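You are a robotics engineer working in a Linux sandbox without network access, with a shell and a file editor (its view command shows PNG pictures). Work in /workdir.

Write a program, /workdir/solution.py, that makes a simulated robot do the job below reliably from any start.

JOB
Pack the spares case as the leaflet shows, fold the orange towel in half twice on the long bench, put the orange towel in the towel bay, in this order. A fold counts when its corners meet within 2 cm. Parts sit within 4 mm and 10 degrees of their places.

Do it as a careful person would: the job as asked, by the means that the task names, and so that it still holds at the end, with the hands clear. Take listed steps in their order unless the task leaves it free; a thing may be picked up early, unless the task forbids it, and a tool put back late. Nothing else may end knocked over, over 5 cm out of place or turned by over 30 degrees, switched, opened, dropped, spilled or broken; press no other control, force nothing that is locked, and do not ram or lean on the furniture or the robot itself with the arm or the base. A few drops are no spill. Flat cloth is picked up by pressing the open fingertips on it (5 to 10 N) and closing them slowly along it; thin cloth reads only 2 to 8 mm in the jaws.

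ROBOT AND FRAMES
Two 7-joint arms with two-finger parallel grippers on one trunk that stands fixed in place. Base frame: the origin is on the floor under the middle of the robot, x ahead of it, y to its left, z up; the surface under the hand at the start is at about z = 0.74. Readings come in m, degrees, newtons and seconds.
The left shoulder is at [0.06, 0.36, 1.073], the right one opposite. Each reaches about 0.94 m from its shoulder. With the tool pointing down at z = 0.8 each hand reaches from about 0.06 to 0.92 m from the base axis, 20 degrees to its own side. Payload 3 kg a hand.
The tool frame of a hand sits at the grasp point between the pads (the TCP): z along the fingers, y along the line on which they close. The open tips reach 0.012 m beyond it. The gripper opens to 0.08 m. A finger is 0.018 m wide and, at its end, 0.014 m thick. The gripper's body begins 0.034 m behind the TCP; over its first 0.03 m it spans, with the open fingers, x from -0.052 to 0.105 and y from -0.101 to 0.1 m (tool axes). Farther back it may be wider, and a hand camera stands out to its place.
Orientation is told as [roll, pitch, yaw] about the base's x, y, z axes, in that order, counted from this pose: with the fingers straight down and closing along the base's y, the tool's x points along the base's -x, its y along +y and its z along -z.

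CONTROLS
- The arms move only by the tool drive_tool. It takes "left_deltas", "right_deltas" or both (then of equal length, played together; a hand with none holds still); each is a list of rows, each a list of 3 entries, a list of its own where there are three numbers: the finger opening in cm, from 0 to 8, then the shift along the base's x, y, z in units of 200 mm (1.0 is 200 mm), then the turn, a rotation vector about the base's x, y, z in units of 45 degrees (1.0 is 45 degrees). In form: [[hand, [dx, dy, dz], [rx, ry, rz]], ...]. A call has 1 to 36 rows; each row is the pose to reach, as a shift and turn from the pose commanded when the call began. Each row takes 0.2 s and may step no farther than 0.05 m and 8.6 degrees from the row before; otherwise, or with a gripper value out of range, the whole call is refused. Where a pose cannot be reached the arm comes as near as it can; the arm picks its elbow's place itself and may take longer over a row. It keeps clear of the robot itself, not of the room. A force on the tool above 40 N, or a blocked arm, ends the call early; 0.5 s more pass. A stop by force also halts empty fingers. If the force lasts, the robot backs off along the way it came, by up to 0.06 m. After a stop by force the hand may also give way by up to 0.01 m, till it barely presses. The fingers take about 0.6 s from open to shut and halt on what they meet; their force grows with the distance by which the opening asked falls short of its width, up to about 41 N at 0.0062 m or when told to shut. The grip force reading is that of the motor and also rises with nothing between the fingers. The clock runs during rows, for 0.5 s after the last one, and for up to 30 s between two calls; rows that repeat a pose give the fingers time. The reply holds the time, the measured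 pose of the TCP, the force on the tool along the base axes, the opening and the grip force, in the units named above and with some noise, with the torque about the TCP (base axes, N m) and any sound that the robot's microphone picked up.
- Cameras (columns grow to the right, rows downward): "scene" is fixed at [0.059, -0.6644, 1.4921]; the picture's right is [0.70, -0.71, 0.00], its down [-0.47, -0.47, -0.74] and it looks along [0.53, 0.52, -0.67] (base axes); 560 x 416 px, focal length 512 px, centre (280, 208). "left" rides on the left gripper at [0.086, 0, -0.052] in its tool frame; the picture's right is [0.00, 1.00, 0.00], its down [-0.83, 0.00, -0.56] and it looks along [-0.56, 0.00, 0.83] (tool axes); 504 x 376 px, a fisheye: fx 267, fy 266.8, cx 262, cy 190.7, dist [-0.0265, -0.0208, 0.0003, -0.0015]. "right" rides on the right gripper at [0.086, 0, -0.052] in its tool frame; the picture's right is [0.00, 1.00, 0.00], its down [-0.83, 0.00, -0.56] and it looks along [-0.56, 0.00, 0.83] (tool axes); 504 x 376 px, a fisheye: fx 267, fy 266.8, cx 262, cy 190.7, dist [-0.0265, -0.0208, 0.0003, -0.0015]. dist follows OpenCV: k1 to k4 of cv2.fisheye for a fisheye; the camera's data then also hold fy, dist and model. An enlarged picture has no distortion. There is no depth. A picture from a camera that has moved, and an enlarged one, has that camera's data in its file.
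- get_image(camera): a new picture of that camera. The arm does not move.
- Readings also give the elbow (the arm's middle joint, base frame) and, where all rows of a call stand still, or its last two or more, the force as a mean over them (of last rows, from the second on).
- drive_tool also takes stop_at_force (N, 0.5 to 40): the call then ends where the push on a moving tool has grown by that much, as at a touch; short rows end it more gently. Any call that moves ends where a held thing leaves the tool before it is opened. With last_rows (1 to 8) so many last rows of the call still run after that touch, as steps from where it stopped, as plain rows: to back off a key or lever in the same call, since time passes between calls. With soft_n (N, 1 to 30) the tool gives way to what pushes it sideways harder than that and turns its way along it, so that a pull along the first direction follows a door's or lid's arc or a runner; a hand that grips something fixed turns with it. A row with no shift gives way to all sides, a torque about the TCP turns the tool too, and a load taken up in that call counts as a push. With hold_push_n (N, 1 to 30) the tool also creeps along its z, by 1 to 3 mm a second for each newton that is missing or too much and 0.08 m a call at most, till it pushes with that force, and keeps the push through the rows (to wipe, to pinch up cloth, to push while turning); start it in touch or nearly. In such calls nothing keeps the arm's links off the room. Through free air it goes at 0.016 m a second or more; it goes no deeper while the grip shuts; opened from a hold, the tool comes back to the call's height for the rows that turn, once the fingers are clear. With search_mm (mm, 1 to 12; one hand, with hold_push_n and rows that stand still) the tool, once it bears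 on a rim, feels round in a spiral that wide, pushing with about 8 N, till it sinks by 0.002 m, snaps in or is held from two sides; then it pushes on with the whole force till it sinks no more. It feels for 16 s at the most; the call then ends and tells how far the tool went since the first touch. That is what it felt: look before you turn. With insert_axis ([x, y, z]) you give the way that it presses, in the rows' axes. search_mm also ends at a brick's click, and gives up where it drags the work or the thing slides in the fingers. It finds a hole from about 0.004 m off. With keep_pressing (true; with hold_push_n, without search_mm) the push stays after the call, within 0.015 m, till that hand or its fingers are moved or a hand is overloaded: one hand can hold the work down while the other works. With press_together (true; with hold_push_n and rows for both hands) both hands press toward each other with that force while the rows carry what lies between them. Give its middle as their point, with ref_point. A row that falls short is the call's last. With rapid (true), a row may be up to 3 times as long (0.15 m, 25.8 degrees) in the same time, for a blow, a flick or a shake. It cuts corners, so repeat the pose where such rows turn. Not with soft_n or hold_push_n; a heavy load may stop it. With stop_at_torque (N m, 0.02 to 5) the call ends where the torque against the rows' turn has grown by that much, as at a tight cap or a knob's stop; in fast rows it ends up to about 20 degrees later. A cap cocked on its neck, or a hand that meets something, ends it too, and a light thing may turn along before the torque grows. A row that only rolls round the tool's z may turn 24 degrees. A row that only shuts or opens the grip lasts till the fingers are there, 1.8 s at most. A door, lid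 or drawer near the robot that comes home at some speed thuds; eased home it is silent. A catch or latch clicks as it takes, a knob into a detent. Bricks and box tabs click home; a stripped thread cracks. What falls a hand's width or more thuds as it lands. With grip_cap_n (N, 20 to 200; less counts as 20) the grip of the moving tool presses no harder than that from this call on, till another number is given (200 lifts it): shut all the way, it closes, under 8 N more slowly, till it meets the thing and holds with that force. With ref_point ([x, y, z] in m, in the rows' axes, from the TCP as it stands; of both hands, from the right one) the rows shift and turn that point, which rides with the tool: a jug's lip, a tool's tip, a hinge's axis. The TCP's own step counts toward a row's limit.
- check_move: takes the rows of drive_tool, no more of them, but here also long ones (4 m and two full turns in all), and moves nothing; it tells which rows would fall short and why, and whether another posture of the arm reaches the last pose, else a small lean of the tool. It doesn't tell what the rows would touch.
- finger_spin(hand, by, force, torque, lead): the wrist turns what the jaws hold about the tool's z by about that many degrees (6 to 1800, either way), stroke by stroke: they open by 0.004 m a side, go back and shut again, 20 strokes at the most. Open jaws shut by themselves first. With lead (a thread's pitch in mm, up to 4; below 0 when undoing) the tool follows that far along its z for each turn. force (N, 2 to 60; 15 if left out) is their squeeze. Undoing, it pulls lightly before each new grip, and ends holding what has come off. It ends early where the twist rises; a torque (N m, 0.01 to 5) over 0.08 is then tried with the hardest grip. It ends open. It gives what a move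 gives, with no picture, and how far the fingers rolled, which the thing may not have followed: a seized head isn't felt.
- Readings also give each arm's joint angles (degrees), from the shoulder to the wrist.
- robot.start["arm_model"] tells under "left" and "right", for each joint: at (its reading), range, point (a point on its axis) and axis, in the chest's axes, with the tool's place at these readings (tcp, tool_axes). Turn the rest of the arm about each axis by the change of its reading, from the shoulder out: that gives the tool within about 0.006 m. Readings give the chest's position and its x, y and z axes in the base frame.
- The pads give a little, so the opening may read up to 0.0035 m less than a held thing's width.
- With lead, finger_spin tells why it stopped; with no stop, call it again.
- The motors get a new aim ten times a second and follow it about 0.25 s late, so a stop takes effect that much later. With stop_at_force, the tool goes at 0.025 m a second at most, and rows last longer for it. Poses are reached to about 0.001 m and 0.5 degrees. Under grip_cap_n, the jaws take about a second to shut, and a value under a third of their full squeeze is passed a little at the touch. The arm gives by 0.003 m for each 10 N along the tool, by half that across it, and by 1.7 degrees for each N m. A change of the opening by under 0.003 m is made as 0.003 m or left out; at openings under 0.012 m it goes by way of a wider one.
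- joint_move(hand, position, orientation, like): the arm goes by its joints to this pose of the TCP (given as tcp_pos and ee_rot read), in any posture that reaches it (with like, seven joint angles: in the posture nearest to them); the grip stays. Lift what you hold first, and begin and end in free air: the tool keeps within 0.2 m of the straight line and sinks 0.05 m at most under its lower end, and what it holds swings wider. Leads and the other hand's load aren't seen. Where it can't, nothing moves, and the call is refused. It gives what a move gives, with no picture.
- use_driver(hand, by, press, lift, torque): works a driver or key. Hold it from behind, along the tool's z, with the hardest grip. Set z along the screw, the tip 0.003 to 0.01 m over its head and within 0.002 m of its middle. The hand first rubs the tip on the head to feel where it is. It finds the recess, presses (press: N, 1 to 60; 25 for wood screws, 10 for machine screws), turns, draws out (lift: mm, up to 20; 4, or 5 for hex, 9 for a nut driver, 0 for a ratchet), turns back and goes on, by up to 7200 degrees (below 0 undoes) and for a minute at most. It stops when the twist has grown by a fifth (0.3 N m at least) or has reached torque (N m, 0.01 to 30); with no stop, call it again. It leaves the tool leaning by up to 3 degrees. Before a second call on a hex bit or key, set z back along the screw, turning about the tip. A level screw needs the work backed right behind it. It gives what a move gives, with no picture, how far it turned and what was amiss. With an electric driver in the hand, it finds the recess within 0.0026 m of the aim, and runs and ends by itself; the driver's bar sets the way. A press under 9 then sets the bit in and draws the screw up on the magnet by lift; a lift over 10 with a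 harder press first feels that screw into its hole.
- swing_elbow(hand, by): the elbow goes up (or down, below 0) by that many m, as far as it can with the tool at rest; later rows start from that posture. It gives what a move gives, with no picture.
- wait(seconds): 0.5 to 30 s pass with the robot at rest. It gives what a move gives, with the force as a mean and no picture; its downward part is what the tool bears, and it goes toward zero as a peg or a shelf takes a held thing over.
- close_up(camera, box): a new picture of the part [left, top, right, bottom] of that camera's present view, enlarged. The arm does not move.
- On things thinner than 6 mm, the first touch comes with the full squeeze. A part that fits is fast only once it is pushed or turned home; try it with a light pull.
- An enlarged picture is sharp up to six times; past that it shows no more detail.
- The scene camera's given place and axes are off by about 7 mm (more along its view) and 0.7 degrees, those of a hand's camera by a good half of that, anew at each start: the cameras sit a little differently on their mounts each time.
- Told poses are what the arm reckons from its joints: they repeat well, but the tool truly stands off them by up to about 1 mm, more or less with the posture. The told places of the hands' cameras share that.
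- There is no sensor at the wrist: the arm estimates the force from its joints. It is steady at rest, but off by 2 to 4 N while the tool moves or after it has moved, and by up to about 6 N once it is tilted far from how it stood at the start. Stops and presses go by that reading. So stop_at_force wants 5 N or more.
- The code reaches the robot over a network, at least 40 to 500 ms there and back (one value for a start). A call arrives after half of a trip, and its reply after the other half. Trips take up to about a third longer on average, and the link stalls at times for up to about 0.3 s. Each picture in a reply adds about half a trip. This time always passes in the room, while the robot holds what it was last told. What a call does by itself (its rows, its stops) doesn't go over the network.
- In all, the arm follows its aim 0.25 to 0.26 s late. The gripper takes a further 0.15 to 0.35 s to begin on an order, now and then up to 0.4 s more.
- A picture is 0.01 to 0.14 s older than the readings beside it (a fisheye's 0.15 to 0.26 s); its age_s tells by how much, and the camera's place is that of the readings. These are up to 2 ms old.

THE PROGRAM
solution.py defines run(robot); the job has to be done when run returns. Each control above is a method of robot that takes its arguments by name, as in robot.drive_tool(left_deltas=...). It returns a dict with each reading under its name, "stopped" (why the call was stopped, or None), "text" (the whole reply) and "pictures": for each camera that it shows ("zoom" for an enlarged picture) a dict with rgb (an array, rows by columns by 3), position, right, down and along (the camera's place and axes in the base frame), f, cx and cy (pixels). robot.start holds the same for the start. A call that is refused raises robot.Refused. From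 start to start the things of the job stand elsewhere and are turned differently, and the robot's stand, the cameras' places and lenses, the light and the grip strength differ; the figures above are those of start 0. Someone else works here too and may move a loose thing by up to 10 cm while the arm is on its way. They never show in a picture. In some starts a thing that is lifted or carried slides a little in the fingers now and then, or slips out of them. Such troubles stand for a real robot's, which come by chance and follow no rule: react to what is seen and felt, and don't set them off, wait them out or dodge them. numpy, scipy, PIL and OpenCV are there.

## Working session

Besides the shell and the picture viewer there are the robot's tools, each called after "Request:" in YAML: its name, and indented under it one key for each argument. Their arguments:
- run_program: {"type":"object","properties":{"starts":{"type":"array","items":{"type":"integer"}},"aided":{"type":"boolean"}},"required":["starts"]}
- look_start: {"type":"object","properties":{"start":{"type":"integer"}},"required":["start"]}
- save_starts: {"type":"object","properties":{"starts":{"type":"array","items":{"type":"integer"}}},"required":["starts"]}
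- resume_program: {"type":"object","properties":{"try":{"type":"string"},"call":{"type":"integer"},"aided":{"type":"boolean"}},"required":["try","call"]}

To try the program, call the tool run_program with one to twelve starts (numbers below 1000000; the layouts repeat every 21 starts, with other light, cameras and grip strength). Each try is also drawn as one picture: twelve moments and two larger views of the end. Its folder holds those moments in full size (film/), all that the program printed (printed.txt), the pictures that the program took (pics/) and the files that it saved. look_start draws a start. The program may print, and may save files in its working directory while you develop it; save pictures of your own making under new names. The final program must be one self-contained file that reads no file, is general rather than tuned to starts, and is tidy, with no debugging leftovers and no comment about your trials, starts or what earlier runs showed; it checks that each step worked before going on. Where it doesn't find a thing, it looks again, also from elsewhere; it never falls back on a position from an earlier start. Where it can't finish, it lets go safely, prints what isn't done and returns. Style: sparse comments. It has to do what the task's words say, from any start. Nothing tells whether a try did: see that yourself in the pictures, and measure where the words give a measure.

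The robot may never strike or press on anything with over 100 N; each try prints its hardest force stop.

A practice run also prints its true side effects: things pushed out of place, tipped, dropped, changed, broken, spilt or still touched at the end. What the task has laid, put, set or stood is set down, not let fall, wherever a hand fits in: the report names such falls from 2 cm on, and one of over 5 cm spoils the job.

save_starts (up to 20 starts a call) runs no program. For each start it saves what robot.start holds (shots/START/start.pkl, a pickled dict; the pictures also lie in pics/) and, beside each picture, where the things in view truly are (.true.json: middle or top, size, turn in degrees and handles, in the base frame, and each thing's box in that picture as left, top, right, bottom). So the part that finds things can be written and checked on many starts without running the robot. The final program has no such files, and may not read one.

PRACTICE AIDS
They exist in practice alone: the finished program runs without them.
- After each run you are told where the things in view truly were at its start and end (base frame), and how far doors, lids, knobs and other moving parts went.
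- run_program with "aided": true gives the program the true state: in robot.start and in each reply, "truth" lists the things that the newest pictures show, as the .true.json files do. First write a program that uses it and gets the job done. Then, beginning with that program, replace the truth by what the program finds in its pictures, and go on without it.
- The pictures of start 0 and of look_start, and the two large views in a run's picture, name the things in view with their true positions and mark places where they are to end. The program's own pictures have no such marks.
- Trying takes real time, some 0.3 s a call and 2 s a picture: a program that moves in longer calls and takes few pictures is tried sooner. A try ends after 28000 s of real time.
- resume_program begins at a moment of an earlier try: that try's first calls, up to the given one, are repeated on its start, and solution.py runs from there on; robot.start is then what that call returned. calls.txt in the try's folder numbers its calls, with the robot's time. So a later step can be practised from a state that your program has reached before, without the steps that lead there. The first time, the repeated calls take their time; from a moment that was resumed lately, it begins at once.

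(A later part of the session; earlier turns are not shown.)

```bash
cd /workdir && cat src/00_core.py
```

```text
"""Pack the spares case, fold the orange towel twice and lay it in the towel bay."""
import itertools

import cv2
import numpy as np
from scipy import ndimage
from scipy.optimize import least_squares, minimize
from scipy.spatial.transform import Rotation

BENCH = 0.74
UP = np.array([0.0, 0.0, 1.0])
DOWNWARD = np.diag([-1.0, 1.0, -1.0])
SIDE = {"left": 1, "right": -1}
OTHER = {"left": "right", "right": "left"}
SHOULDER = {hand: np.array([0.06, 0.36 * side, 1.073]) for hand, side in SIDE.items()}
LENS, SIGHT = np.array([0.086, 0.0, -0.052]), np.array([-0.56, 0.0, 0.83])
TIP = 0.012
SAFE = 0.9


class Trouble(Exception):
    """A step did not come off."""


# ---------------------------------------------------------------- geometry

def unit(v):
    v = np.asarray(v, float)
    return v / (np.linalg.norm(v, axis=-1, keepdims=True) + 1e-12)


def norm(v):
    return np.linalg.norm(v, axis=-1)


def wrap(degrees):
    return (degrees + 180.0) % 360.0 - 180.0


def turn(vector):
    return Rotation.from_rotvec(vector).as_matrix()


def spin(degrees):
    c, s = np.cos(np.radians(degrees)), np.sin(np.radians(degrees))
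    return np.array([[c, -s, 0], [s, c, 0], [0, 0, 1.0]])


def lean(degrees):
    c, s = np.cos(np.radians(degrees)), np.sin(np.radians(degrees))
    return np.array([[c, 0, s], [0, 1.0, 0], [-s, 0, c]])


def tool(yaw, pitch=0.0):
    """Tool axes; a positive pitch raises the camera's side."""
    return spin(yaw) @ lean(pitch) @ DOWNWARD


def heading(v):
    return np.degrees(np.arctan2(v[1], v[0]))


def bearing(degrees):
    return spin(degrees)[:, 0]


def at(xy, z):
    return np.array([xy[0], xy[1], z], float)


def angle(a, b):
    return np.degrees(np.arccos(np.clip(np.sum(unit(a) * unit(b), -1), -1, 1)))


def swing(a, b):
    """The rotation vector of the shortest turn from direction a to b."""
    axis = np.cross(a, b)
    if norm(axis) < 1e-9:
        axis = np.cross(a, [0.6, 0.8, 0.0])
    return unit(axis) * np.radians(angle(a, b))


def turn_between(Ra, Rb):
    return Rotation.from_matrix(Rb @ Ra.T).as_rotvec()


def yaw_and_tilt(R):
    tilt = swing(-UP, R[:, 2])
    return heading(-(turn(-tilt) @ R)[:, 0]), tilt


# ---------------------------------------------------------------- pictures

class View:
    """A picture with the place of its camera."""

    def __init__(self, data, mount=np.zeros(6)):
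        self.data = data
        self.rgb = np.ascontiguousarray(data["rgb"])
        self.shape = self.rgb.shape[:2]
        self.focal = np.array([data["f"], data.get("fy", data["f"])], float)
        self.centre = np.array([data["cx"], data["cy"]], float) - 0.5
        self.dist = data["dist"] if data.get("model") == "fisheye" else None
        u, _, vt = np.linalg.svd(np.array([data["right"], data["down"], data["along"]], float).T)
        self.told = np.array(data["position"], float), u @ vt
        self.hidden = np.zeros(self.shape, bool)
        self.maps = {}
        self.remount(mount)

    def remount(self, mount):
        position, axes = self.told
        self.eye = position + axes @ mount[:3]
        self.axes = axes @ turn(mount[3:])

    def project(self, points):
        c = (np.asarray(points) - self.eye) @ self.axes
        if self.dist is None:
            return self.centre + self.focal * c[..., :2] / np.maximum(c[..., 2:], 1e-3)
        r = np.hypot(c[..., 0], c[..., 1]) + 1e-12
        t = np.minimum(np.arctan2(r, c[..., 2]), 1.4)
        bent = t * (1 + sum(k * t ** (2 * i + 2) for i, k in enumerate(self.dist)))
        return self.centre + self.focal * c[..., :2] * (bent / r)[..., None]

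    def inside(self, pixels, border=0):
        return ((pixels >= border) & (pixels <= np.array(self.shape[::-1]) - 1 - border)).all(-1)

    def sample(self, image, pixels):
        flat = np.float32(pixels).reshape(-1, pixels.shape[-2], 2)
        got = cv2.remap(image, flat, None, cv2.INTER_LINEAR)
        return got.reshape(pixels.shape[:-1] + image.shape[2:])

    def colour(self):
        if "colour" not in self.maps:
            self.maps["colour"] = cv2.GaussianBlur(np.float32(self.rgb), (0, 0), 0.8) / 255
        return self.maps["colour"]

    def tone(self):
        """Log ratios of red and of blue to green, and log brightness."""
        if "tone" not in self.maps:
            r, g, b = cv2.split(np.log(self.colour() + 0.02))
            self.maps["tone"] = cv2.merge([r - g, b - g, (r + g + b) / 3])
        return self.maps["tone"]

    def cover(self, *hulls):
        """The pixels within the convex hulls of sets of points."""
        mask = np.zeros(self.shape, np.uint8)
        for points in hulls:
            if ((points - self.eye) @ self.axes[:, 2]).min() > 0.005:
                cv2.fillConvexPoly(mask, cv2.convexHull(np.int32(self.project(points).clip(-9e3, 9e3))), 1)
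        return mask > 0

    def sees(self, pixels, border=2):
        return self.inside(pixels, border) & (self.sample(self.hidden.view(np.uint8), pixels) == 0)


# ---------------------------------------------------------------- the arms

def box_corners(low, high):
    return np.array(list(itertools.product(*zip(low, high))))


def hand_boxes(opening):
    """The gripper as boxes (low corner, high corner) in the tool frame; the four of the fingers come first."""
    g = opening / 2
    return np.array([
        [[-0.009, g, -0.012], [0.009, g + 0.0155, TIP]],
        [[-0.009, -g - 0.0155, -0.012], [0.009, -g, TIP]],
        [[-0.011, g + 0.004, -0.036], [0.011, g + 0.027, -0.010]],
        [[-0.011, -g - 0.027, -0.036], [0.011, -g - 0.004, -0.010]],
        [[-0.021, -0.103, -0.070], [0.021, 0.103, -0.034]],
        [[-0.032, -0.105, -0.130], [0.032, 0.105, -0.065]],
        [[-0.052, -0.018, -0.086], [-0.020, 0.018, -0.044]],
        [[0.076, -0.016, -0.087], [0.101, 0.016, -0.054]],
        [[0.076, -0.016, -0.087], [0.113, 0.016, -0.068]],
        [[0.020, -0.008, -0.102], [0.085, 0.008, -0.070]],
        [[-0.050, -0.050, -0.290], [0.050, 0.050, -0.110]],
        [[-0.066, -0.090, -0.160], [0.066, 0.090, -0.115]],
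    ])


def hand_gaps(p, R, opening, points):
    """For stacks of poses: how far each box of the hand is from the nearest of some points."""
    points = points[norm(points - p.mean(0)) < 0.32 + norm(p - p.mean(0)).max()]
    boxes = hand_boxes(opening)
    if not len(points):
        return np.ones((len(p), len(boxes)))
    local = np.float32((points - p[:, None]) @ R)
    gaps = []
    for low, high in np.float32(boxes):
        x, y, z = (np.maximum(low[k] - local[..., k], local[..., k] - high[k]) for k in range(3))
        outside = np.sqrt(np.maximum(x, 0) ** 2 + np.maximum(y, 0) ** 2 + np.maximum(z, 0) ** 2)
        gaps.append((outside + np.minimum(np.maximum(np.maximum(x, y), z), 0)).min(1))
    return np.array(gaps).T


def hide_hand(view):
    p, R = view.tool
    g = view.opening / 2
    pad = box_corners([-0.0095, g - 0.0007, -0.007], [0.0095, g + 0.0157, TIP])
    link = np.r_[box_corners([-0.01, g + 0.007, -0.007], [0.01, g + 0.017, -0.005]),
                 box_corners([-0.012, g + 0.017, -0.026], [0.012, g + 0.028, -0.021])]
    root = box_corners([-0.012, g + 0.011, -0.04], [0.012, g + 0.028, -0.021])
    body = [box_corners([-0.025, y, -0.06], [0.024, y + 0.03, -0.033]) for y in np.arange(-0.105, 0.1, 0.03)]
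    pieces = [piece * [1, side, 1] for piece in (pad, link, root) for side in (1, -1)] + body
    view.hidden = view.cover(*[piece @ R.T + p for piece in pieces])


def posture(hand, p, R):
    """Wrist, elbow and joints 5 to 7 of an arm with its elbow up, for stacks of tool poses."""
    shoulder = SHOULDER[hand]
    upper, fore = 0.3266, 0.3928
    z = R[..., 2]
    flange = p - 0.207 * z
    out = unit((flange - shoulder) * [1, 1, 0])
    offset = unit(np.cross(z, np.cross(out, UP)))
    for _ in range(8):
        wrist = flange - 0.088 * offset
        span = norm(wrist - shoulder)
        line = unit(wrist - shoulder)
        across = unit(np.cross(UP, line))
        over = np.cross(line, across)
        s = np.clip(span, 0.1, upper + fore - 1e-3)
        a = np.arccos((upper ** 2 + s ** 2 - fore ** 2) / (2 * upper * s))[..., None]
        b = np.arccos((fore ** 2 + s ** 2 - upper ** 2) / (2 * fore * s))[..., None] + 0.2116
        forearm = np.cos(b) * line - np.sin(b) * over
        offset = unit(offset + unit(forearm - np.sum(forearm * z, -1, keepdims=True) * z))
    elbow = shoulder + upper * (np.cos(a) * line + np.sin(a) * over)
    hinge = np.cross(offset, z)
    q7 = np.degrees(np.arctan2(np.sum(offset * R[..., 1], -1), -np.sum(offset * R[..., 0], -1)))
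    return wrist, elbow, span, angle(hinge, across), angle(forearm, z), wrap(SIDE[hand] * -q7 + 45) - 45


def strain(hand, p, R):
    """How awkward tool poses are for an arm: 0 is easy, 1 and more is out of reach."""
    _, _, span, q5, q6, q7 = posture(hand, p, R)
    return np.max([(span - 0.62) / 0.09, (0.4 - span) / 0.1, (q5 - 45) / 70, (25 - q6) / 35, (q6 - 115) / 40,
                   (np.abs(q7 + 45) - 115) / 42, 0 * span], axis=0)


def arms_apart(left, right):
    """The room between the forearms and wrists of the two arms at their tool poses."""
    t = np.linspace(0, 1, 7)[:, None]
    links = []
    for hand, (p, R) in zip(SIDE, (left, right)):
        wrist, elbow = posture(hand, p, R)[:2]
        links.append(np.r_[elbow + t * (wrist - elbow), p - (0.14 + 0.12 * t) * R[:, 2]])
    return norm(links[0][:, None] - links[1]).min() - 0.11


def leaning(hand, p, R, degrees):
    """Tool axes with the fingers leaning away from the shoulder, which stretches the reach."""
    axis = np.cross(unit((p - SHOULDER[hand]) * [1, 1, 0]), UP)
    return turn(np.radians(degrees) * axis) @ R


def eased(hand, p, R, limit=0.7):
    """The tool's axes, leaning no more than the reach calls for."""
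    leans = np.array(sorted(range(-24, 40, 3), key=abs))
    options = leaning(hand, p, R, leans[:, None])
    load = strain(hand, np.tile(p, (len(options), 1)), options)
    return options[np.argmin(np.maximum(load, limit) + 0.003 * np.abs(leans))]


def viewpoint(hand, eye, target, yaw):
    """The easiest tool pose, turned little from a yaw, with the camera at an eye and facing a target; and its cost."""
    yaws = np.arange(0, 360, 15)
    R = np.array([turn(swing(tool(y) @ SIGHT, target - eye)) @ tool(y) for y in yaws])
    p = eye - R @ LENS
    cost = np.maximum(strain(hand, p, R), 0.5) + 0.001 * np.abs(wrap(yaws - yaw)) + 0.004 * angle(R[..., 2], -UP)
    return (p[cost.argmin()], R[cost.argmin()]), cost.min()


def route(hand, start, end, t):
    """Poses at the fractions t of the way between two, turning so that the wrist stays within its range."""
    (yaw0, tilt0), (yaw1, tilt1) = yaw_and_tilt(start[1]), yaw_and_tilt(end[1])
    middle0, middle1 = (heading(p - SHOULDER[hand]) - 45 * SIDE[hand] for p in (start[0], end[0]))
    sweep = wrap(yaw1 - middle1) - wrap(yaw0 - middle0) + wrap(middle1 - middle0)
    if abs(sweep) > 335:
        sweep = wrap(sweep)
    t = np.asarray(t)[:, None]
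    R = turn(tilt0 + t * (tilt1 - tilt0)) @ turn(np.radians(yaw0 + t * sweep) * UP) @ DOWNWARD
    return start[0] + t * (end[0] - start[0]), R


def rows_needed(hand, start, end):
    _, R = route(hand, start, end, np.linspace(0, 1, 13))
    turning = np.degrees(norm(Rotation.from_matrix(R[1:] @ R[:-1].transpose(0, 2, 1)).as_rotvec())).max() * 12
    return max(norm(end[0] - start[0]) / 0.048, turning / 8.2)


class Rig:
    """The robot's controls in terms of poses in the base frame."""

    def __init__(self, robot):
        self.robot = robot
        self.now = robot.start
        self.asked = {hand: 0.08 for hand in SIDE}
        self.mount = {hand: np.zeros(6) for hand in SIDE}
        self.lens = {}
        for hand in SIDE:
            data = robot.start["pictures"][hand]
            p, R = self.pose(hand)
            local = {key: R.T @ data[key] for key in ("right", "down", "along")}
            self.lens[hand] = View({**data, **local, "position": R.T @ (data["position"] - p)})

    def pose(self, hand):
        R = Rotation.from_euler("xyz", self.now[hand + "_ee_rot"], degrees=True).as_matrix() @ DOWNWARD
        return np.array(self.now[hand + "_tcp_pos"], float), R

    def opening(self, hand):
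        return self.now[hand + "_opening"]

    def wait(self, seconds):
        self.now = self.robot.wait(seconds=seconds)

    def drive(self, rows, **options):
        """Play rows of (position, axes, opening) for one or both hands; returns why they were stopped, if they were."""
        count = len(next(iter(rows.values())))
        for first in range(0, count, 36):
            deltas = {}
            for hand, poses in rows.items():
                p0, R0 = poses[first - 1][:2] if first else self.pose(hand)
                deltas[hand + "_deltas"] = [
                    [float(np.clip(g * 100, 0, 8)), ((p - p0) / 0.2).tolist(),
                     (np.degrees(turn_between(R0, R)) / 45).tolist()] for p, R, g in poses[first:first + 36]]
                self.asked[hand] = poses[first:first + 36][-1][2]
            self.now = self.robot.drive_tool(**deltas, **options)
            if self.now["stopped"] or "out of reach" in self.now["text"]:
                return self.now["stopped"] or "out of reach"
        return None

    def move_both(self, stops, grip=None, pace=1.0, rest=0, **options):
        """Move hands through as many stops each, in step."""
        rows = {hand: [] for hand in stops}
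        paths = [[self.pose(hand), *stops[hand]] for hand in stops]
        for legs in zip(*[list(zip(path, path[1:])) for path in paths]):
            count = int(max(rows_needed(hand, *leg) for hand, leg in zip(stops, legs)) / pace) + 1
            for hand, leg in zip(stops, legs):
                g = self.asked[hand] if grip is None else grip
                rows[hand] += [(p, R, g) for p, R in zip(*route(hand, *leg, np.arange(1, count + 1) / count))]
        return self.drive({hand: poses + poses[-1:] * rest for hand, poses in rows.items()}, **options)

    def move(self, hand, *stops, **options):
        return self.move_both({hand: stops}, **options)

    def go(self, stops, **options):
        """Like move_both, for free air: a move that is cut short is an error."""
        stopped = self.move_both(stops, **options)
        if stopped:
            raise Trouble(f"a move was cut short ({stopped})")

    def over(self, hand, height=SAFE):
        p, R = self.pose(hand)
        return at(p, max(p[2], height)), R

    def park(self, *hands):
        """Take empty hands up and out to their sides, with the elbows up."""
        homes = {hand: (np.array([0.47, 0.5 * SIDE[hand], 1.03]), tool(-25 * SIDE[hand])) for hand in hands}
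        away = [hand for hand in hands if self.miss(hand, *homes[hand]) > 0.02]
        if away and self.move_both({hand: [self.over(hand), homes[hand]] for hand in away}):
            for hand in away:
                self.move(hand, self.over(hand))
                self.move(hand, homes[hand])
        for hand in away:
            like = self.robot.start[hand + "_joint angles"]
            bent = np.abs(np.subtract(self.now[hand + "_joint angles"], like))[[0, 2, 4]].max() > 65
            if bent or self.miss(hand, *homes[hand]) > 0.02:
                try:
                    self.now = self.robot.joint_move(hand=hand, position=homes[hand][0].tolist(),
                                                     orientation=[0, 0, -25 * SIDE[hand]], like=list(like))
                except self.robot.Refused as refusal:
                    raise Trouble(f"the {hand} arm cannot be parked ({refusal})")

    def set_grip(self, hands, openings, **options):
        return self.drive({hand: [(*self.pose(hand), g) for g in openings] for hand in hands}, **options)

    def miss(self, hand, p, R):
        """How far the hand is from a pose, in m, with a degree counted as a millimetre."""
        p0, R0 = self.pose(hand)
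        return max(norm(p - p0), np.degrees(norm(turn_between(R0, R))) / 1000)

    def face(self, hand, eye, target, grip=0.08):
        """Bring a hand's camera to an eye, or as near as the arm reaches."""
        pose, _ = viewpoint(hand, eye, target, yaw_and_tilt(self.pose(hand)[1])[0])
        stopped = self.move(hand, self.over(hand), pose, grip=grip, rest=2)
        if stopped == "out of reach":
            self.wait(0.5)
        elif stopped:
            raise Trouble(f"a move was cut short ({stopped})")

    def look(self, hand, centre=None, radius=None):
        """A picture from a hand's camera: the whole of it, or enlarged about a point."""
        p, R = self.pose(hand)
        if centre is None:
            data = self.robot.get_image(camera=hand)["pictures"][hand]
        else:
            lens = self.lens[hand]
            local = R.T @ (centre - p)
            half = int(np.clip(lens.focal[0] * np.arctan(radius / norm(local - lens.eye)), 42, 150))
            u, v = np.clip(lens.project(local), half, np.array(lens.shape[::-1]) - half).astype(int).tolist()
            data = self.robot.close_up(camera=hand, box=[u - half, v - half, u + half, v + half])["pictures"]["zoom"]
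        view = View(data, self.mount[hand])
        view.hand, view.tool, view.opening = hand, (p, R), self.opening(hand)
        hide_hand(view)
        return view
```

```bash
cd /workdir && cat src/60_cloth.py src/70_towel.py
```

```text
# ---------------------------------------------------------------- seeing the towel

def blur(image, sigma):
    return cv2.GaussianBlur(np.float32(image), (0, 0), sigma)


class Corner:
    """A tip of the towel's outline: the directions and lengths of its two edges, and how like a real corner it is."""

    def __init__(self, point, ways, lengths, score):
        self.point, self.ways, self.lengths, self.score = point, ways, lengths, score
        self.inward = unit(ways[0] + ways[1])


class Cloth:
    """The towel from above: its outline, and its height over the bench from the parallax of its weave."""
    CELL, HALF, PITCH = 0.00125, 0.27, 0.002

    def __init__(self, views, middle):
        steps = np.arange(-self.HALF, self.HALF, self.CELL)
        self.origin = middle[:2] - self.HALF
        self.xy = np.dstack(np.meshgrid(middle[0] + steps, middle[1] + steps))
        votes, sights, bench, weaves = 0, 0, True, []
        for view in views:
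            pixels = view.project(self.plane(0.004))
            seen, tone = view.sees(pixels), view.sample(view.tone(), pixels)
            warm = tone[seen & (tone[..., 0] > 0.05) & (tone[..., 1] < -0.03) & (tone[..., 1] > -0.6)]
            if len(warm) < 1000:
                raise Trouble("the bench is not in sight")
            tone = view.tone() - np.median(warm[warm[:, 0] <= np.percentile(warm[:, 0], 60)], axis=0)
            orange = (tone[..., 0] > 0.15) & (tone[..., 1] < 0.05) & (tone[..., 1] > -0.75)
            wood = norm(tone[..., :2]) < 0.1
            plain = ndimage.binary_erosion(orange, iterations=3) | ndimage.binary_erosion(wood, iterations=5)
            grey = np.log(np.float32(view.rgb).mean(-1) + 5)
            weaves.append(np.tanh((blur(grey, 0.7) - blur(grey, 2.2)) / 0.015) * (plain & ~view.hidden))
            votes += seen * view.sample(np.float32(orange), pixels)
            sights += seen
            bench &= seen & (view.sample(np.float32(wood), pixels) > 0.5)
        mask = cv2.morphologyEx(np.uint8(votes > 0.6 * sights), cv2.MORPH_OPEN, np.ones((3, 3)))
        contours, _ = cv2.findContours(mask, cv2.RETR_EXTERNAL, cv2.CHAIN_APPROX_NONE)
        contour = max(contours, key=cv2.contourArea, default=None)
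        self.area = 0 if contour is None else cv2.contourArea(contour) * self.CELL ** 2
        if self.area < 0.004:
            raise Trouble("the towel is not in sight")
        self.mask = cv2.drawContours(np.zeros_like(mask), [contour], 0, 1, -1) > 0
        self.whole = not (ndimage.binary_dilation(self.mask, iterations=3) & ~ndimage.binary_erosion(sights > 0)).any()
        self.centre = at(self.xy[self.mask].mean(0), BENCH)
        self.outline = self.trace(self.origin + contour[:, 0] * self.CELL)
        self.height = self.relief(views, weaves, ndimage.binary_erosion(bench, iterations=16))
        self.corners = self.find_corners()

    def plane(self, height):
        return np.dstack([self.xy, np.full(self.xy.shape[:2], BENCH + height)])

    def trace(self, points):
        """Evenly spaced points, anticlockwise."""
        if cv2.contourArea(np.float32(points), True) < 0:
            points = points[::-1]
        points = ndimage.gaussian_filter1d(points, 1.2, axis=0, mode="wrap")
        run = np.r_[0, np.cumsum(norm(np.diff(points, axis=0)))]
        even = np.arange(0, run[-1], self.PITCH)
        return np.c_[np.interp(even, run, points[:, 0]), np.interp(even, run, points[:, 1]), np.full(len(even), BENCH)]

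    def relief(self, views, weaves, wood):
        levels = np.arange(-0.008, 0.052, 0.0015)
        match = []
        for level in levels:
            layers = [view.sample(weave, view.project(self.plane(level))) for view, weave in zip(views, weaves)]
            power = sum(layer ** 2 for layer in layers)
            agreement = blur(sum(layers) ** 2 - power, 3.2) / (blur(power, 3.2) + 0.05)
            match.append(agreement + 0.7 * blur(agreement, 8))
        match = np.array(match)
        fine = np.arange(levels[0], 0.008, 0.0002)
        on_wood = ndimage.map_coordinates(match[:, wood].sum(1), [(fine - levels[0]) / 0.0015])
        return ndimage.median_filter(levels[match.argmax(0)], 5) - fine[on_wood.argmax()]

    def read(self, grid, points):
        cells = np.rint((np.asarray(points)[..., :2] - self.origin) / self.CELL).astype(int).clip(0, len(grid) - 1)
        return grid[cells[..., 1], cells[..., 0]]

    def find_corners(self):
        line = self.outline
        ahead, behind = (unit(np.roll(line, -k, axis=0) - line) for k in (11, -11))
        tip = np.where(np.cross(ahead, behind)[:, 2] > 0, angle(ahead, behind), 180)
        corners = []
        for i in np.nonzero((tip < 128) & (tip == ndimage.minimum_filter1d(tip, 17, mode="wrap")))[0]:
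            sides = [line[(i + sign * np.arange(140)) % len(line)] for sign in (1, -1)]
            ways = [unit(side[13:20].mean(0) - side[3:8].mean(0)) for side in sides]
            point = line[i] - 0.001 * unit(ways[0] + ways[1])
            lengths, rough = [], 0
            for side, way, sign in zip(sides, ways, (1, -1)):
                along = unit(side[8:] - side[:-8])
                bent = angle(along[2:], unit(side[10:] - point)) > 28
                lengths.append(norm(side[(bent.argmax() if bent.any() else 130) + 6] - point))
                rough += np.abs((side[2:20] - point) @ np.cross(UP, way)).mean()
            patch = [point + a * ways[0] + b * ways[1] for a in (0.01, 0.02, 0.03) for b in (0.01, 0.02, 0.03)]
            thick = max(np.median(self.read(self.height, patch)) - 0.007, 0)
            score = np.exp(-((angle(*ways) - 90) / 20) ** 2 - (rough / 0.006) ** 2) / (1 + (thick / 0.005) ** 2)
            corners.append(Corner(point, ways, lengths, score))
        return corners

    def quad(self):
        """Corners of the four straight sides that fit the outline, and how far the outline strays from them."""
        line = self.outline[:, :2]
        box = cv2.boxPoints(cv2.minAreaRect(np.float32(line))).astype(float)
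        sides = []
        for a, b in zip(box, np.roll(box, -1, axis=0)):
            along = unit(b - a)
            run, off = (line - a) @ along / norm(b - a), np.abs((line - a) @ [-along[1], along[0]])
            near = line[(run > 0.1) & (run < 0.9) & (off < 0.03)]
            if len(near) < 10:
                return np.c_[box, np.full(4, BENCH)], 1.0
            vx, vy, x, y = cv2.fitLine(np.float32(near), cv2.DIST_L1, 0, 1e-4, 1e-3).ravel()
            sides.append([-vy, vx, vx * y - vy * x])
        sides = np.array(sides, float)
        corners = np.array([np.linalg.lstsq(sides[[i - 1, i], :2], sides[[i - 1, i], 2])[0] for i in range(4)])
        stray = max(norm(line - corners[:, None]).min(1).max(), np.abs(line @ sides[:, :2].T - sides[:, 2]).min(1).max())
        return np.c_[corners, np.full(4, BENCH)], stray
# ---------------------------------------------------------------- handling the towel

class Towel:
    """Spreads the towel, folds it by lifting it along each fold line, and stows it."""
    EDGE, INSET, LAYER = 0.275, 0.02, 0.006

    def __init__(self, rig, site, place):
        self.rig, self.site, self.place = rig, site, place
        self.obstacles = site.obstacles()
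        self.missed = []

    def look(self, reach=0.24):
        rig = self.rig
        for _ in range(3):
            middle, plans = at(self.place, BENCH), []
            for hand in SIDE:
                yaw = heading(middle - SHOULDER[hand])
                eyes = middle + np.array([[-0.13, -0.07, 0], [-0.13, 0.07, 0], [-0.03, 0, 0]]) @ spin(yaw).T
                eyes[:, 2] += 0.13 + 1.1 * reach
                plans.append((max(viewpoint(hand, eye, middle, yaw)[1] for eye in eyes) + 0.05 * SIDE[hand], hand, eyes))
            _, hand, eyes = min(plans, key=lambda plan: plan[0])
            rig.park(OTHER[hand])
            views = []
            for eye in eyes:
                rig.face(hand, eye, middle)
                views.append(rig.look(hand, middle, reach))
            cloth = Cloth(views, middle)
            self.place = cloth.centre
            if cloth.whole:
                break
            reach = 0.27
        return cloth

    def cost(self, hand, p, R, opening):
        """For stacks of poses: the strain, or more than 1 where the hand would touch something."""
        gap = hand_gaps(p, R, opening, self.obstacles).min(1)
        return np.maximum(strain(hand, p, R), 1 + (0.006 - gap) / 0.02)

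    def pinch_pose(self, hand, spot, yaws, width, pitches=(0, -8, 8, 16)):
        """The easiest way to set a hand on a spot, with its cost."""
        options = list(itertools.product(yaws, pitches))
        R = np.array([tool(*option) for option in options])
        p = at(spot, BENCH + self.LAYER) - TIP * R[..., 2]
        cost = self.cost(hand, p, R, width)
        best = np.argmin(np.maximum(cost, 0.5) + [0.006 * abs(pitch - pitches[0]) for _, pitch in options])
        return (p[best], R[best]), cost[best]

    def pinch_poses(self, holds, width):
        """Poses for two hands at (spot, direction to the other hand), whether the hands swap them, and a cost."""
        plans = []
        pitches = (0, -8, 8, 16) if norm(holds[0][0] - holds[1][0]) > 0.15 else (-8, -15)
        for swap in (1, -1):
            found = {hand: self.pinch_pose(hand, spot, [heading(way)], width, pitches)
                     for hand, (spot, way) in zip(SIDE, holds[::swap])}
            poses = {hand: pose for hand, (pose, _) in found.items()}
            crossed = heading(poses["left"][0] - poses["right"][0]) < 0
            cost = max([cost for _, cost in found.values()] + [0.85 - arms_apart(*poses.values()) / 0.1, crossed * 0.8])
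            plans.append((cost, swap, poses))
        cost, swap, poses = min(plans, key=lambda plan: plan[0])
        return (poses, swap, cost) if cost < 0.9 else None

    def pinch(self, poses, width, thickness, press=7, least=0.002, toward=np.zeros(3)):
        """Press the fingertips on the cloth, close them along it and lift; whether every hand holds enough of it.

        With a direction, the hands follow as they close, so that the fingers on that side stay where they are.
        """
        rig = self.rig
        rig.park(*[hand for hand in SIDE if hand not in poses])
        rig.go({hand: [rig.over(hand), (at(p, SAFE), eased(hand, at(p, SAFE), R)), (p + (thickness + 0.015) * UP, R)]
                for hand, (p, R) in poses.items()}, grip=width)
        for hand, (p, R) in poses.items():
            for _ in range(3):
                rig.move(hand, (p - 0.015 * UP, R), stop_at_force=6, pace=0.3)
                if rig.pose(hand)[0][2] < p[2] + thickness:
                    break
        openings = np.r_[[width] * 3, np.arange(width, 0, -0.005), [0] * 3]
        shifts = np.minimum(width - np.r_[width, openings[:-1]], width - 0.01) / 2
        rig.drive({hand: [(rig.pose(hand)[0] + shift * toward, R, g) for g, shift in zip(openings, shifts)]
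                   for hand, (_, R) in poses.items()}, hold_push_n=press)
        rig.move_both({hand: [(rig.pose(hand)[0] + 0.025 * UP, R)] for hand, (_, R) in poses.items()}, grip=0, rest=2)
        empty = [hand for hand in poses if rig.opening(hand) < least]
        if empty:
            self.missed += [poses[hand][0] for hand in empty]
            rig.move_both({hand: [(p + thickness * UP, R)] for hand, (p, R) in poses.items()})
            self.release(poses, width)
        return not empty

    def release(self, hands, width):
        rig = self.rig
        rig.set_grip(hands, list(np.linspace(0.012, width, 4)) + [width] * 2)
        rig.move_both({hand: [rig.over(hand)] for hand in hands})

    def hold_poses(self, middle, line, span):
        """Both hands on a line with their cameras outward."""
        poses = {}
        for hand, side in SIDE.items():
            p, R = middle + side * span / 2 * bearing(line), tool(line + 90 + 90 * side, -10 * (span < 0.15))
            poses[hand] = p, eased(hand, p, R)
        return poses

    def lay_options(self, lines, sense, span, width, length, run, hands=SIDE):
        """Ways to lay a cloth of this size, the roomiest first: a score, where the hands end and the heading of their line."""
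        spots, options = self.site.spots(), []
        shape = np.array([[x, y, 0] for x in np.linspace(-length - run, 0.025, 7) for y in np.linspace(-0.5, 0.5, 7) * width])
        slack = np.clip(-shape[:, 0] - length, 0, None) * 0.6
        for line in lines:
            way, load = line - 90 * sense, 0
            room = (self.site.room(spots[:, None] + shape @ spin(way).T) + slack).min(1)
            for hand, (back, rise, leans) in itertools.product(hands, ((0, 0.02, [0]), (length + run, length, [-12, 0, 20]))):
                p = spots + rise * UP + SIDE[hand] * span / 2 * bearing(line) - back * bearing(way)
                R = tool(line + 90 + 90 * SIDE[hand])
                load = np.maximum(load, np.min([strain(hand, p, leaning(hand, p, R, by)) for by in leans], axis=0))
            score = (np.minimum(room, 0.045) - 0.06 * np.maximum(load - 0.4, 0) - 0.3 * np.maximum(load - 0.8, 0)
                     - 0.01 * norm(spots[:, :2] - [0.55, 0]))
            for i in np.argsort(-score)[:40]:
                poses = self.hold_poses(spots[i] + 0.022 * UP, line, span)
                cost = max(self.cost(hand, poses[hand][0][None], poses[hand][1][None], 0.04)[0] for hand in hands)
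                options.append((score[i] - (cost > 1), spots[i], line))
        return sorted(options, key=lambda option: -option[0])

    def lay(self, end, line, sense, span, drop, low, run):
        """Lift the cloth between both hands and draw it out on the bench, sideways to their line."""
        rig = self.rig
        left, right = (rig.pose(hand)[0] for hand in SIDE)
        middle, line0, span0 = (left + right) / 2, heading(left - right), norm(left - right)
        way, top = bearing(line - 90 * sense), BENCH + drop + 0.045

        def through(stops, **options):
            poses = [self.hold_poses(*stop) for stop in stops]
            return rig.move_both({hand: [pose[hand] for pose in poses] for hand in SIDE}, **options)

        start, sweep = at(end - (drop + run) * way, top), wrap(line - 90) - wrap(line0 - 90)
        lifted = at(middle, BENCH + 0.65 * drop + 0.045)
        stops = [(lifted, line0, span0)] + [(at(lifted + t * (start - lifted), top), line0 + t * sweep, span0)
                                            for t in np.linspace(0.2, 1, 5)]
        stopped = through(stops, rest=2)
        if not stopped and span > span0 + 0.004:
            through([(start, line, max(span - 0.015, span0)), (start, line, span)], stop_at_force=9, pace=0.4)
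        span = norm(rig.pose("left")[0] - rig.pose("right")[0])
        stops = [(at(end - back * way, BENCH + height), line, span) for back, height in (
            (drop + run, drop + 0.02), (drop + run - 0.05, 0.72 * drop + 0.025), (0.68 * drop + run - 0.05, 0.58 * drop + 0.025),
            (-0.012, low + 0.02), (0, low))]
        if through(stops, rest=2):
            stopped = True
            through(stops[-2:])
        held = all(rig.opening(hand) > 0.002 for hand in SIDE)
        self.release(SIDE, 0.045)
        self.place = end - drop / 2 * way
        return held and not stopped

    # Spreading

    def edge_holds(self, cloth):
        """Pairs of spots on one edge of the towel, most promising first, with the length of cloth between them."""
        def hold(corner, k):
            return corner.point + self.INSET * corner.ways[k] + 0.03 * corner.ways[1 - k], corner.ways[k]

        plans = []
        for a, b in itertools.permutations([corner for corner in cloth.corners if corner.score > 0.12], 2):
            chord = b.point - a.point
            if 0.13 < norm(chord) < self.EDGE + 0.025:
                skew = max(angle(a.ways[0], chord), angle(b.ways[1], -chord))
                promise = np.sqrt(a.score * b.score) * (0.6 + norm(chord) / self.EDGE) / (1 + (skew / 50) ** 2)
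                plans.append((promise, [hold(a, 0), hold(b, 1)], self.EDGE - 2 * self.INSET))
        for corner, k in itertools.product(cloth.corners, (0, 1)):
            length = min(corner.lengths[k], self.EDGE)
            if length > 0.135:
                end = corner.point + (length - 0.02) * corner.ways[k]
                end = cloth.outline[norm(cloth.outline - end).argmin()]
                along = unit(end - corner.point)
                spot = end + 0.03 * np.cross(UP, along) * (1 - 2 * k)
                holds = [hold(corner, k), (spot, -along)][::1 - 2 * k]
                plans.append((corner.score * length / self.EDGE, holds, 0))
        return sorted(plans, key=lambda plan: -plan[0] * 0.5 ** sum(self.misses(spot) for spot, _ in plan[1]))

    def misses(self, spot):
        return sum(norm((spot - other)[:2]) < 0.015 for other in self.missed)

    def spread_by_edge(self, cloth):
        for promise, holds, span in self.edge_holds(cloth):
            plan = promise > 0.12 and self.pinch_poses(holds, 0.04)
            if plan:
                poses, swap, _ = plan
                if self.pinch(poses, 0.04, max(cloth.read(cloth.height, [spot for spot, _ in holds]).max(), 0) + 0.002):
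                    span = max(span, norm(holds[0][0] - holds[1][0]))
                    across = self.site.bench.yaw + 180
                    _, end, line = self.lay_options(across + np.array([0, -12, 12]), -swap, span, self.EDGE, 0.245, 0.05)[0]
                    self.lay(end, line, -swap, span, 0.245, 0.022, 0.05)
                return True
        return False

    def spread_by_tip(self, cloth):
        """Hang the towel from one point and draw it out, which bares the corner farthest from there."""
        rig, options = self.rig, []
        tips = [(corner.score, corner.point, corner.inward) for corner in cloth.corners]
        tips += [(0, point, unit(cloth.centre - point)) for point in cloth.outline[::25]]
        for (score, point, inward), hand in itertools.product(tips, SIDE):
            spot = point + 0.04 * inward
            pose, cost = self.pinch_pose(hand, spot, heading(inward) + np.array([90, -90]), 0.045)
            worth = score + 3 * norm(point - cloth.centre) - max(cost, 0.5) - 5 * (cost > 0.9) - 0.4 * self.misses(spot)
            options.append((worth, hand, pose, inward))
        worth, hand, pose, inward = max(options, key=lambda option: option[0])
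        if worth < -3:
            raise Trouble("the towel lies out of reach")
        if self.pinch({hand: pose}, 0.045, max(cloth.read(cloth.height, pose[0]), 0) + 0.012):
            _, end, line = self.lay_options(self.site.bench.yaw + np.array([180, 165, 195]), -1, 0, 0.2, 0.35, 0, [hand])[0]
            way, yaw = bearing(line + 90), min(line, line - 180, key=lambda yaw: abs(wrap(yaw + 45 * SIDE[hand])))
            stops = [at(end - back * way, BENCH + height) for back, height in
                     ((0.2, 0.39), (0.35, 0.38), (0.29, 0.28), (0.14, 0.12), (-0.02, 0.045), (0, 0.024))]
            rig.move(hand, rig.over(hand), *[(p, eased(hand, p, tool(yaw))) for p in stops], rest=2)
            self.release([hand], 0.045)
            self.place = end - 0.17 * way

    def spread(self):
        """Returns the towel's picture once it lies flat."""
        for _ in range(16):
            cloth = self.look()
            corners, stray = cloth.quad()
            sides = norm(corners - np.roll(corners, 1, axis=0))
            if stray < 0.014 and sides.min() > 0.93 * self.EDGE and np.percentile(cloth.height[cloth.mask], 80) < 0.011:
                return cloth
            if not self.spread_by_edge(cloth):
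                self.spread_by_tip(cloth)
        raise Trouble("the towel does not come to lie flat")

    # Folding

    def end_poses(self, middle, way, span, roll):
        """Both hands across the strip, their wrists leaning outward, and toward its way by roll."""
        across = np.cross(UP, way) * np.sign(way[0])
        return {hand: (middle + side * span / 2 * across,
                       turn(np.radians(roll) * np.cross(UP, way)) @ tool(heading(-side * across), -12))
                for hand, side in SIDE.items()}

    def end_cost(self, near, far, span):
        """The cost of turning one end of a strip over onto the other."""
        way = unit(far - near)
        cost = 0
        for middle, roll in ((near + 0.018 * UP, P["r0"]), ((near + far) / 2 + 0.11 * UP, P["r0"]), (far + 0.02 * way + 0.045 * UP, P["r1"])):
            poses = self.end_poses(middle, way, span, roll)
            cost = max(cost, 0.85 - arms_apart(*poses.values()) / 0.1,
                       *[self.cost(hand, p[None], R[None], 0.06)[0] for hand, (p, R) in poses.items()])
        return cost

    def fold_once(self, cloth):
        """Pinch the fold line at both ends, lift, and lay the doubled cloth down as a strip that points at the robot."""
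        corners, _ = cloth.quad()
        middles = [cloth.outline[norm(cloth.outline - end).argmin()] for end in (corners + np.roll(corners, -1, axis=0)) / 2]
        span, lays = self.EDGE - 2 * self.INSET, []
        for line, sense in itertools.product((15, 25, 35, 145, 155, 165), (1, -1)):
            for score, end, _ in self.lay_options([line], sense, span, self.EDGE, 0.135, 0.05)[:40:4]:
                ends = [end - 0.035 * bearing(line - 90 * sense) + k * self.EDGE / 2 * bearing(line) for k in (1, -1)]
                lays.append((score - 0.08 * max(min(self.end_cost(*ends[::k], 0.09) for k in (1, -1)), 0.4), end, line, sense))
        _, end, line, sense = max(lays, key=lambda lay: lay[0])
        for pair in sorted([middles[::2], middles[1::2]], key=lambda pair: abs(pair[0][0] - pair[1][0])):
            a, b = sorted(pair, key=lambda point: -point[1])
            along = unit(b - a)
            shift = -sense * P["shear"] * np.cross(UP, along)
            plan = self.pinch_poses([(a + shift + self.INSET * along, along), (b + shift - self.INSET * along, -along)], 0.04)
            if plan and plan[1] == 1:
                return self.pinch(plan[0], 0.04, self.LAYER) and self.lay(end, line, sense, 0, 0.135, 0.035, 0.05)
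        return False

    def fold_again(self, cloth):
        """Take the strip by the corners of one end, lay them on those of the other, and wipe the nipped edge flat."""
        rig = self.rig
        corners, _ = cloth.quad()
        middles = (corners + np.roll(corners, -1, axis=0)) / 2
        sides, ends = sorted([middles[::2], middles[1::2]], key=lambda pair: norm(pair[0] - pair[1]))
        span = norm(sides[0] - sides[1]) - 2 * P["side"]
        near, far = min((ends, ends[::-1]), key=lambda pair: self.end_cost(*pair, span))
        way = unit(far - near)
        poses = self.end_poses(near + P["inset"] * way + 0.018 * UP, way, span, P["r0"])
        if self.end_cost(near, far, span) > 1 or not self.pinch(poses, P["w"], 2 * self.LAYER, 9, 0.0065, way):
            return False
        start, end = (rig.pose("left")[0] + rig.pose("right")[0]) / 2, far - P["short"] * way + P["low"] * UP
        arc = [self.end_poses(start + (0.3 - 0.3 * np.cos(np.pi * t) + 0.4 * t) * (end - start) + 0.062 * np.sin(np.pi * t) * UP,
                              way, span, P["r0"] + t * (P["r1"] - P["r0"])) for t in np.linspace(0, 1, 7)[1:]]
        stopped = rig.move_both({hand: [stop[hand] for stop in arc] for hand in SIDE}, rest=1)
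        wipe = zip([0, 0.002, 0.008, 0.014, 0.02, 0.026, 0.03, 0.03], [0.014, 0.026, 0.038, 0.05] + [0.06] * 4)
        wipe = list(wipe) + [(shift, 0.06) for shift in np.arange(0.04, P["wipe"], 0.01)]
        stopped = rig.drive({hand: [(p + shift * way, R, g) for shift, g in wipe] for hand, (p, R) in arc[-1].items()}) or stopped
        rig.move_both({hand: [(rig.pose(hand)[0] + 0.06 * UP, R)] for hand, (_, R) in arc[-1].items()})
        self.place = far - 0.07 * way
        return not stopped

    # Stowing

    def stow(self, corners):
        """Carry the folded towel by a pinch in its middle."""
        rig, case, plans = self.rig, self.site.case, []
        middle, bay = corners.mean(0), case.world(BAY)
        for hand, k in itertools.product(SIDE, range(4)):
            (p, R), cost = self.pinch_pose(hand, middle, [heading(corners[k] - corners[k - 1])], 0.08)
            for yaw in case.yaw + np.arange(0, 360, 90):
                goal = at(bay, FLOOR + 4 * self.LAYER + TIP)
                held = eased(hand, goal, tool(yaw, angle(R[:, 2], -UP) * np.sign(R[2, 0])))
                load = max(cost, self.cost(hand, goal[None], held[None], 0.08)[0], 0.4) + angle(held[:, 2], R[:, 2]) / 100
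                plans.append((load + rows_needed(hand, (p, R), (goal, held)) / 300, hand, (p, R), goal, held))
        load, hand, pose, goal, held = min(plans, key=lambda plan: plan[0])
        if not self.pinch({hand: pose}, 0.08, 4 * self.LAYER, 10, 0.012):
            return False
        rig.go({hand: [rig.over(hand), (at(goal, SAFE), held), (goal + 0.03 * UP, held)]}, pace=0.6)
        rig.move(hand, (goal - 0.006 * UP, held), stop_at_force=6, pace=0.3)
        self.release([hand], 0.08)
        self.place = bay
        return True


P = dict(shear=0.009, r0=-10, r1=-10, w=0.05, inset=0.012, side=0.024, short=0.045, low=0.042, wipe=0.085)
```

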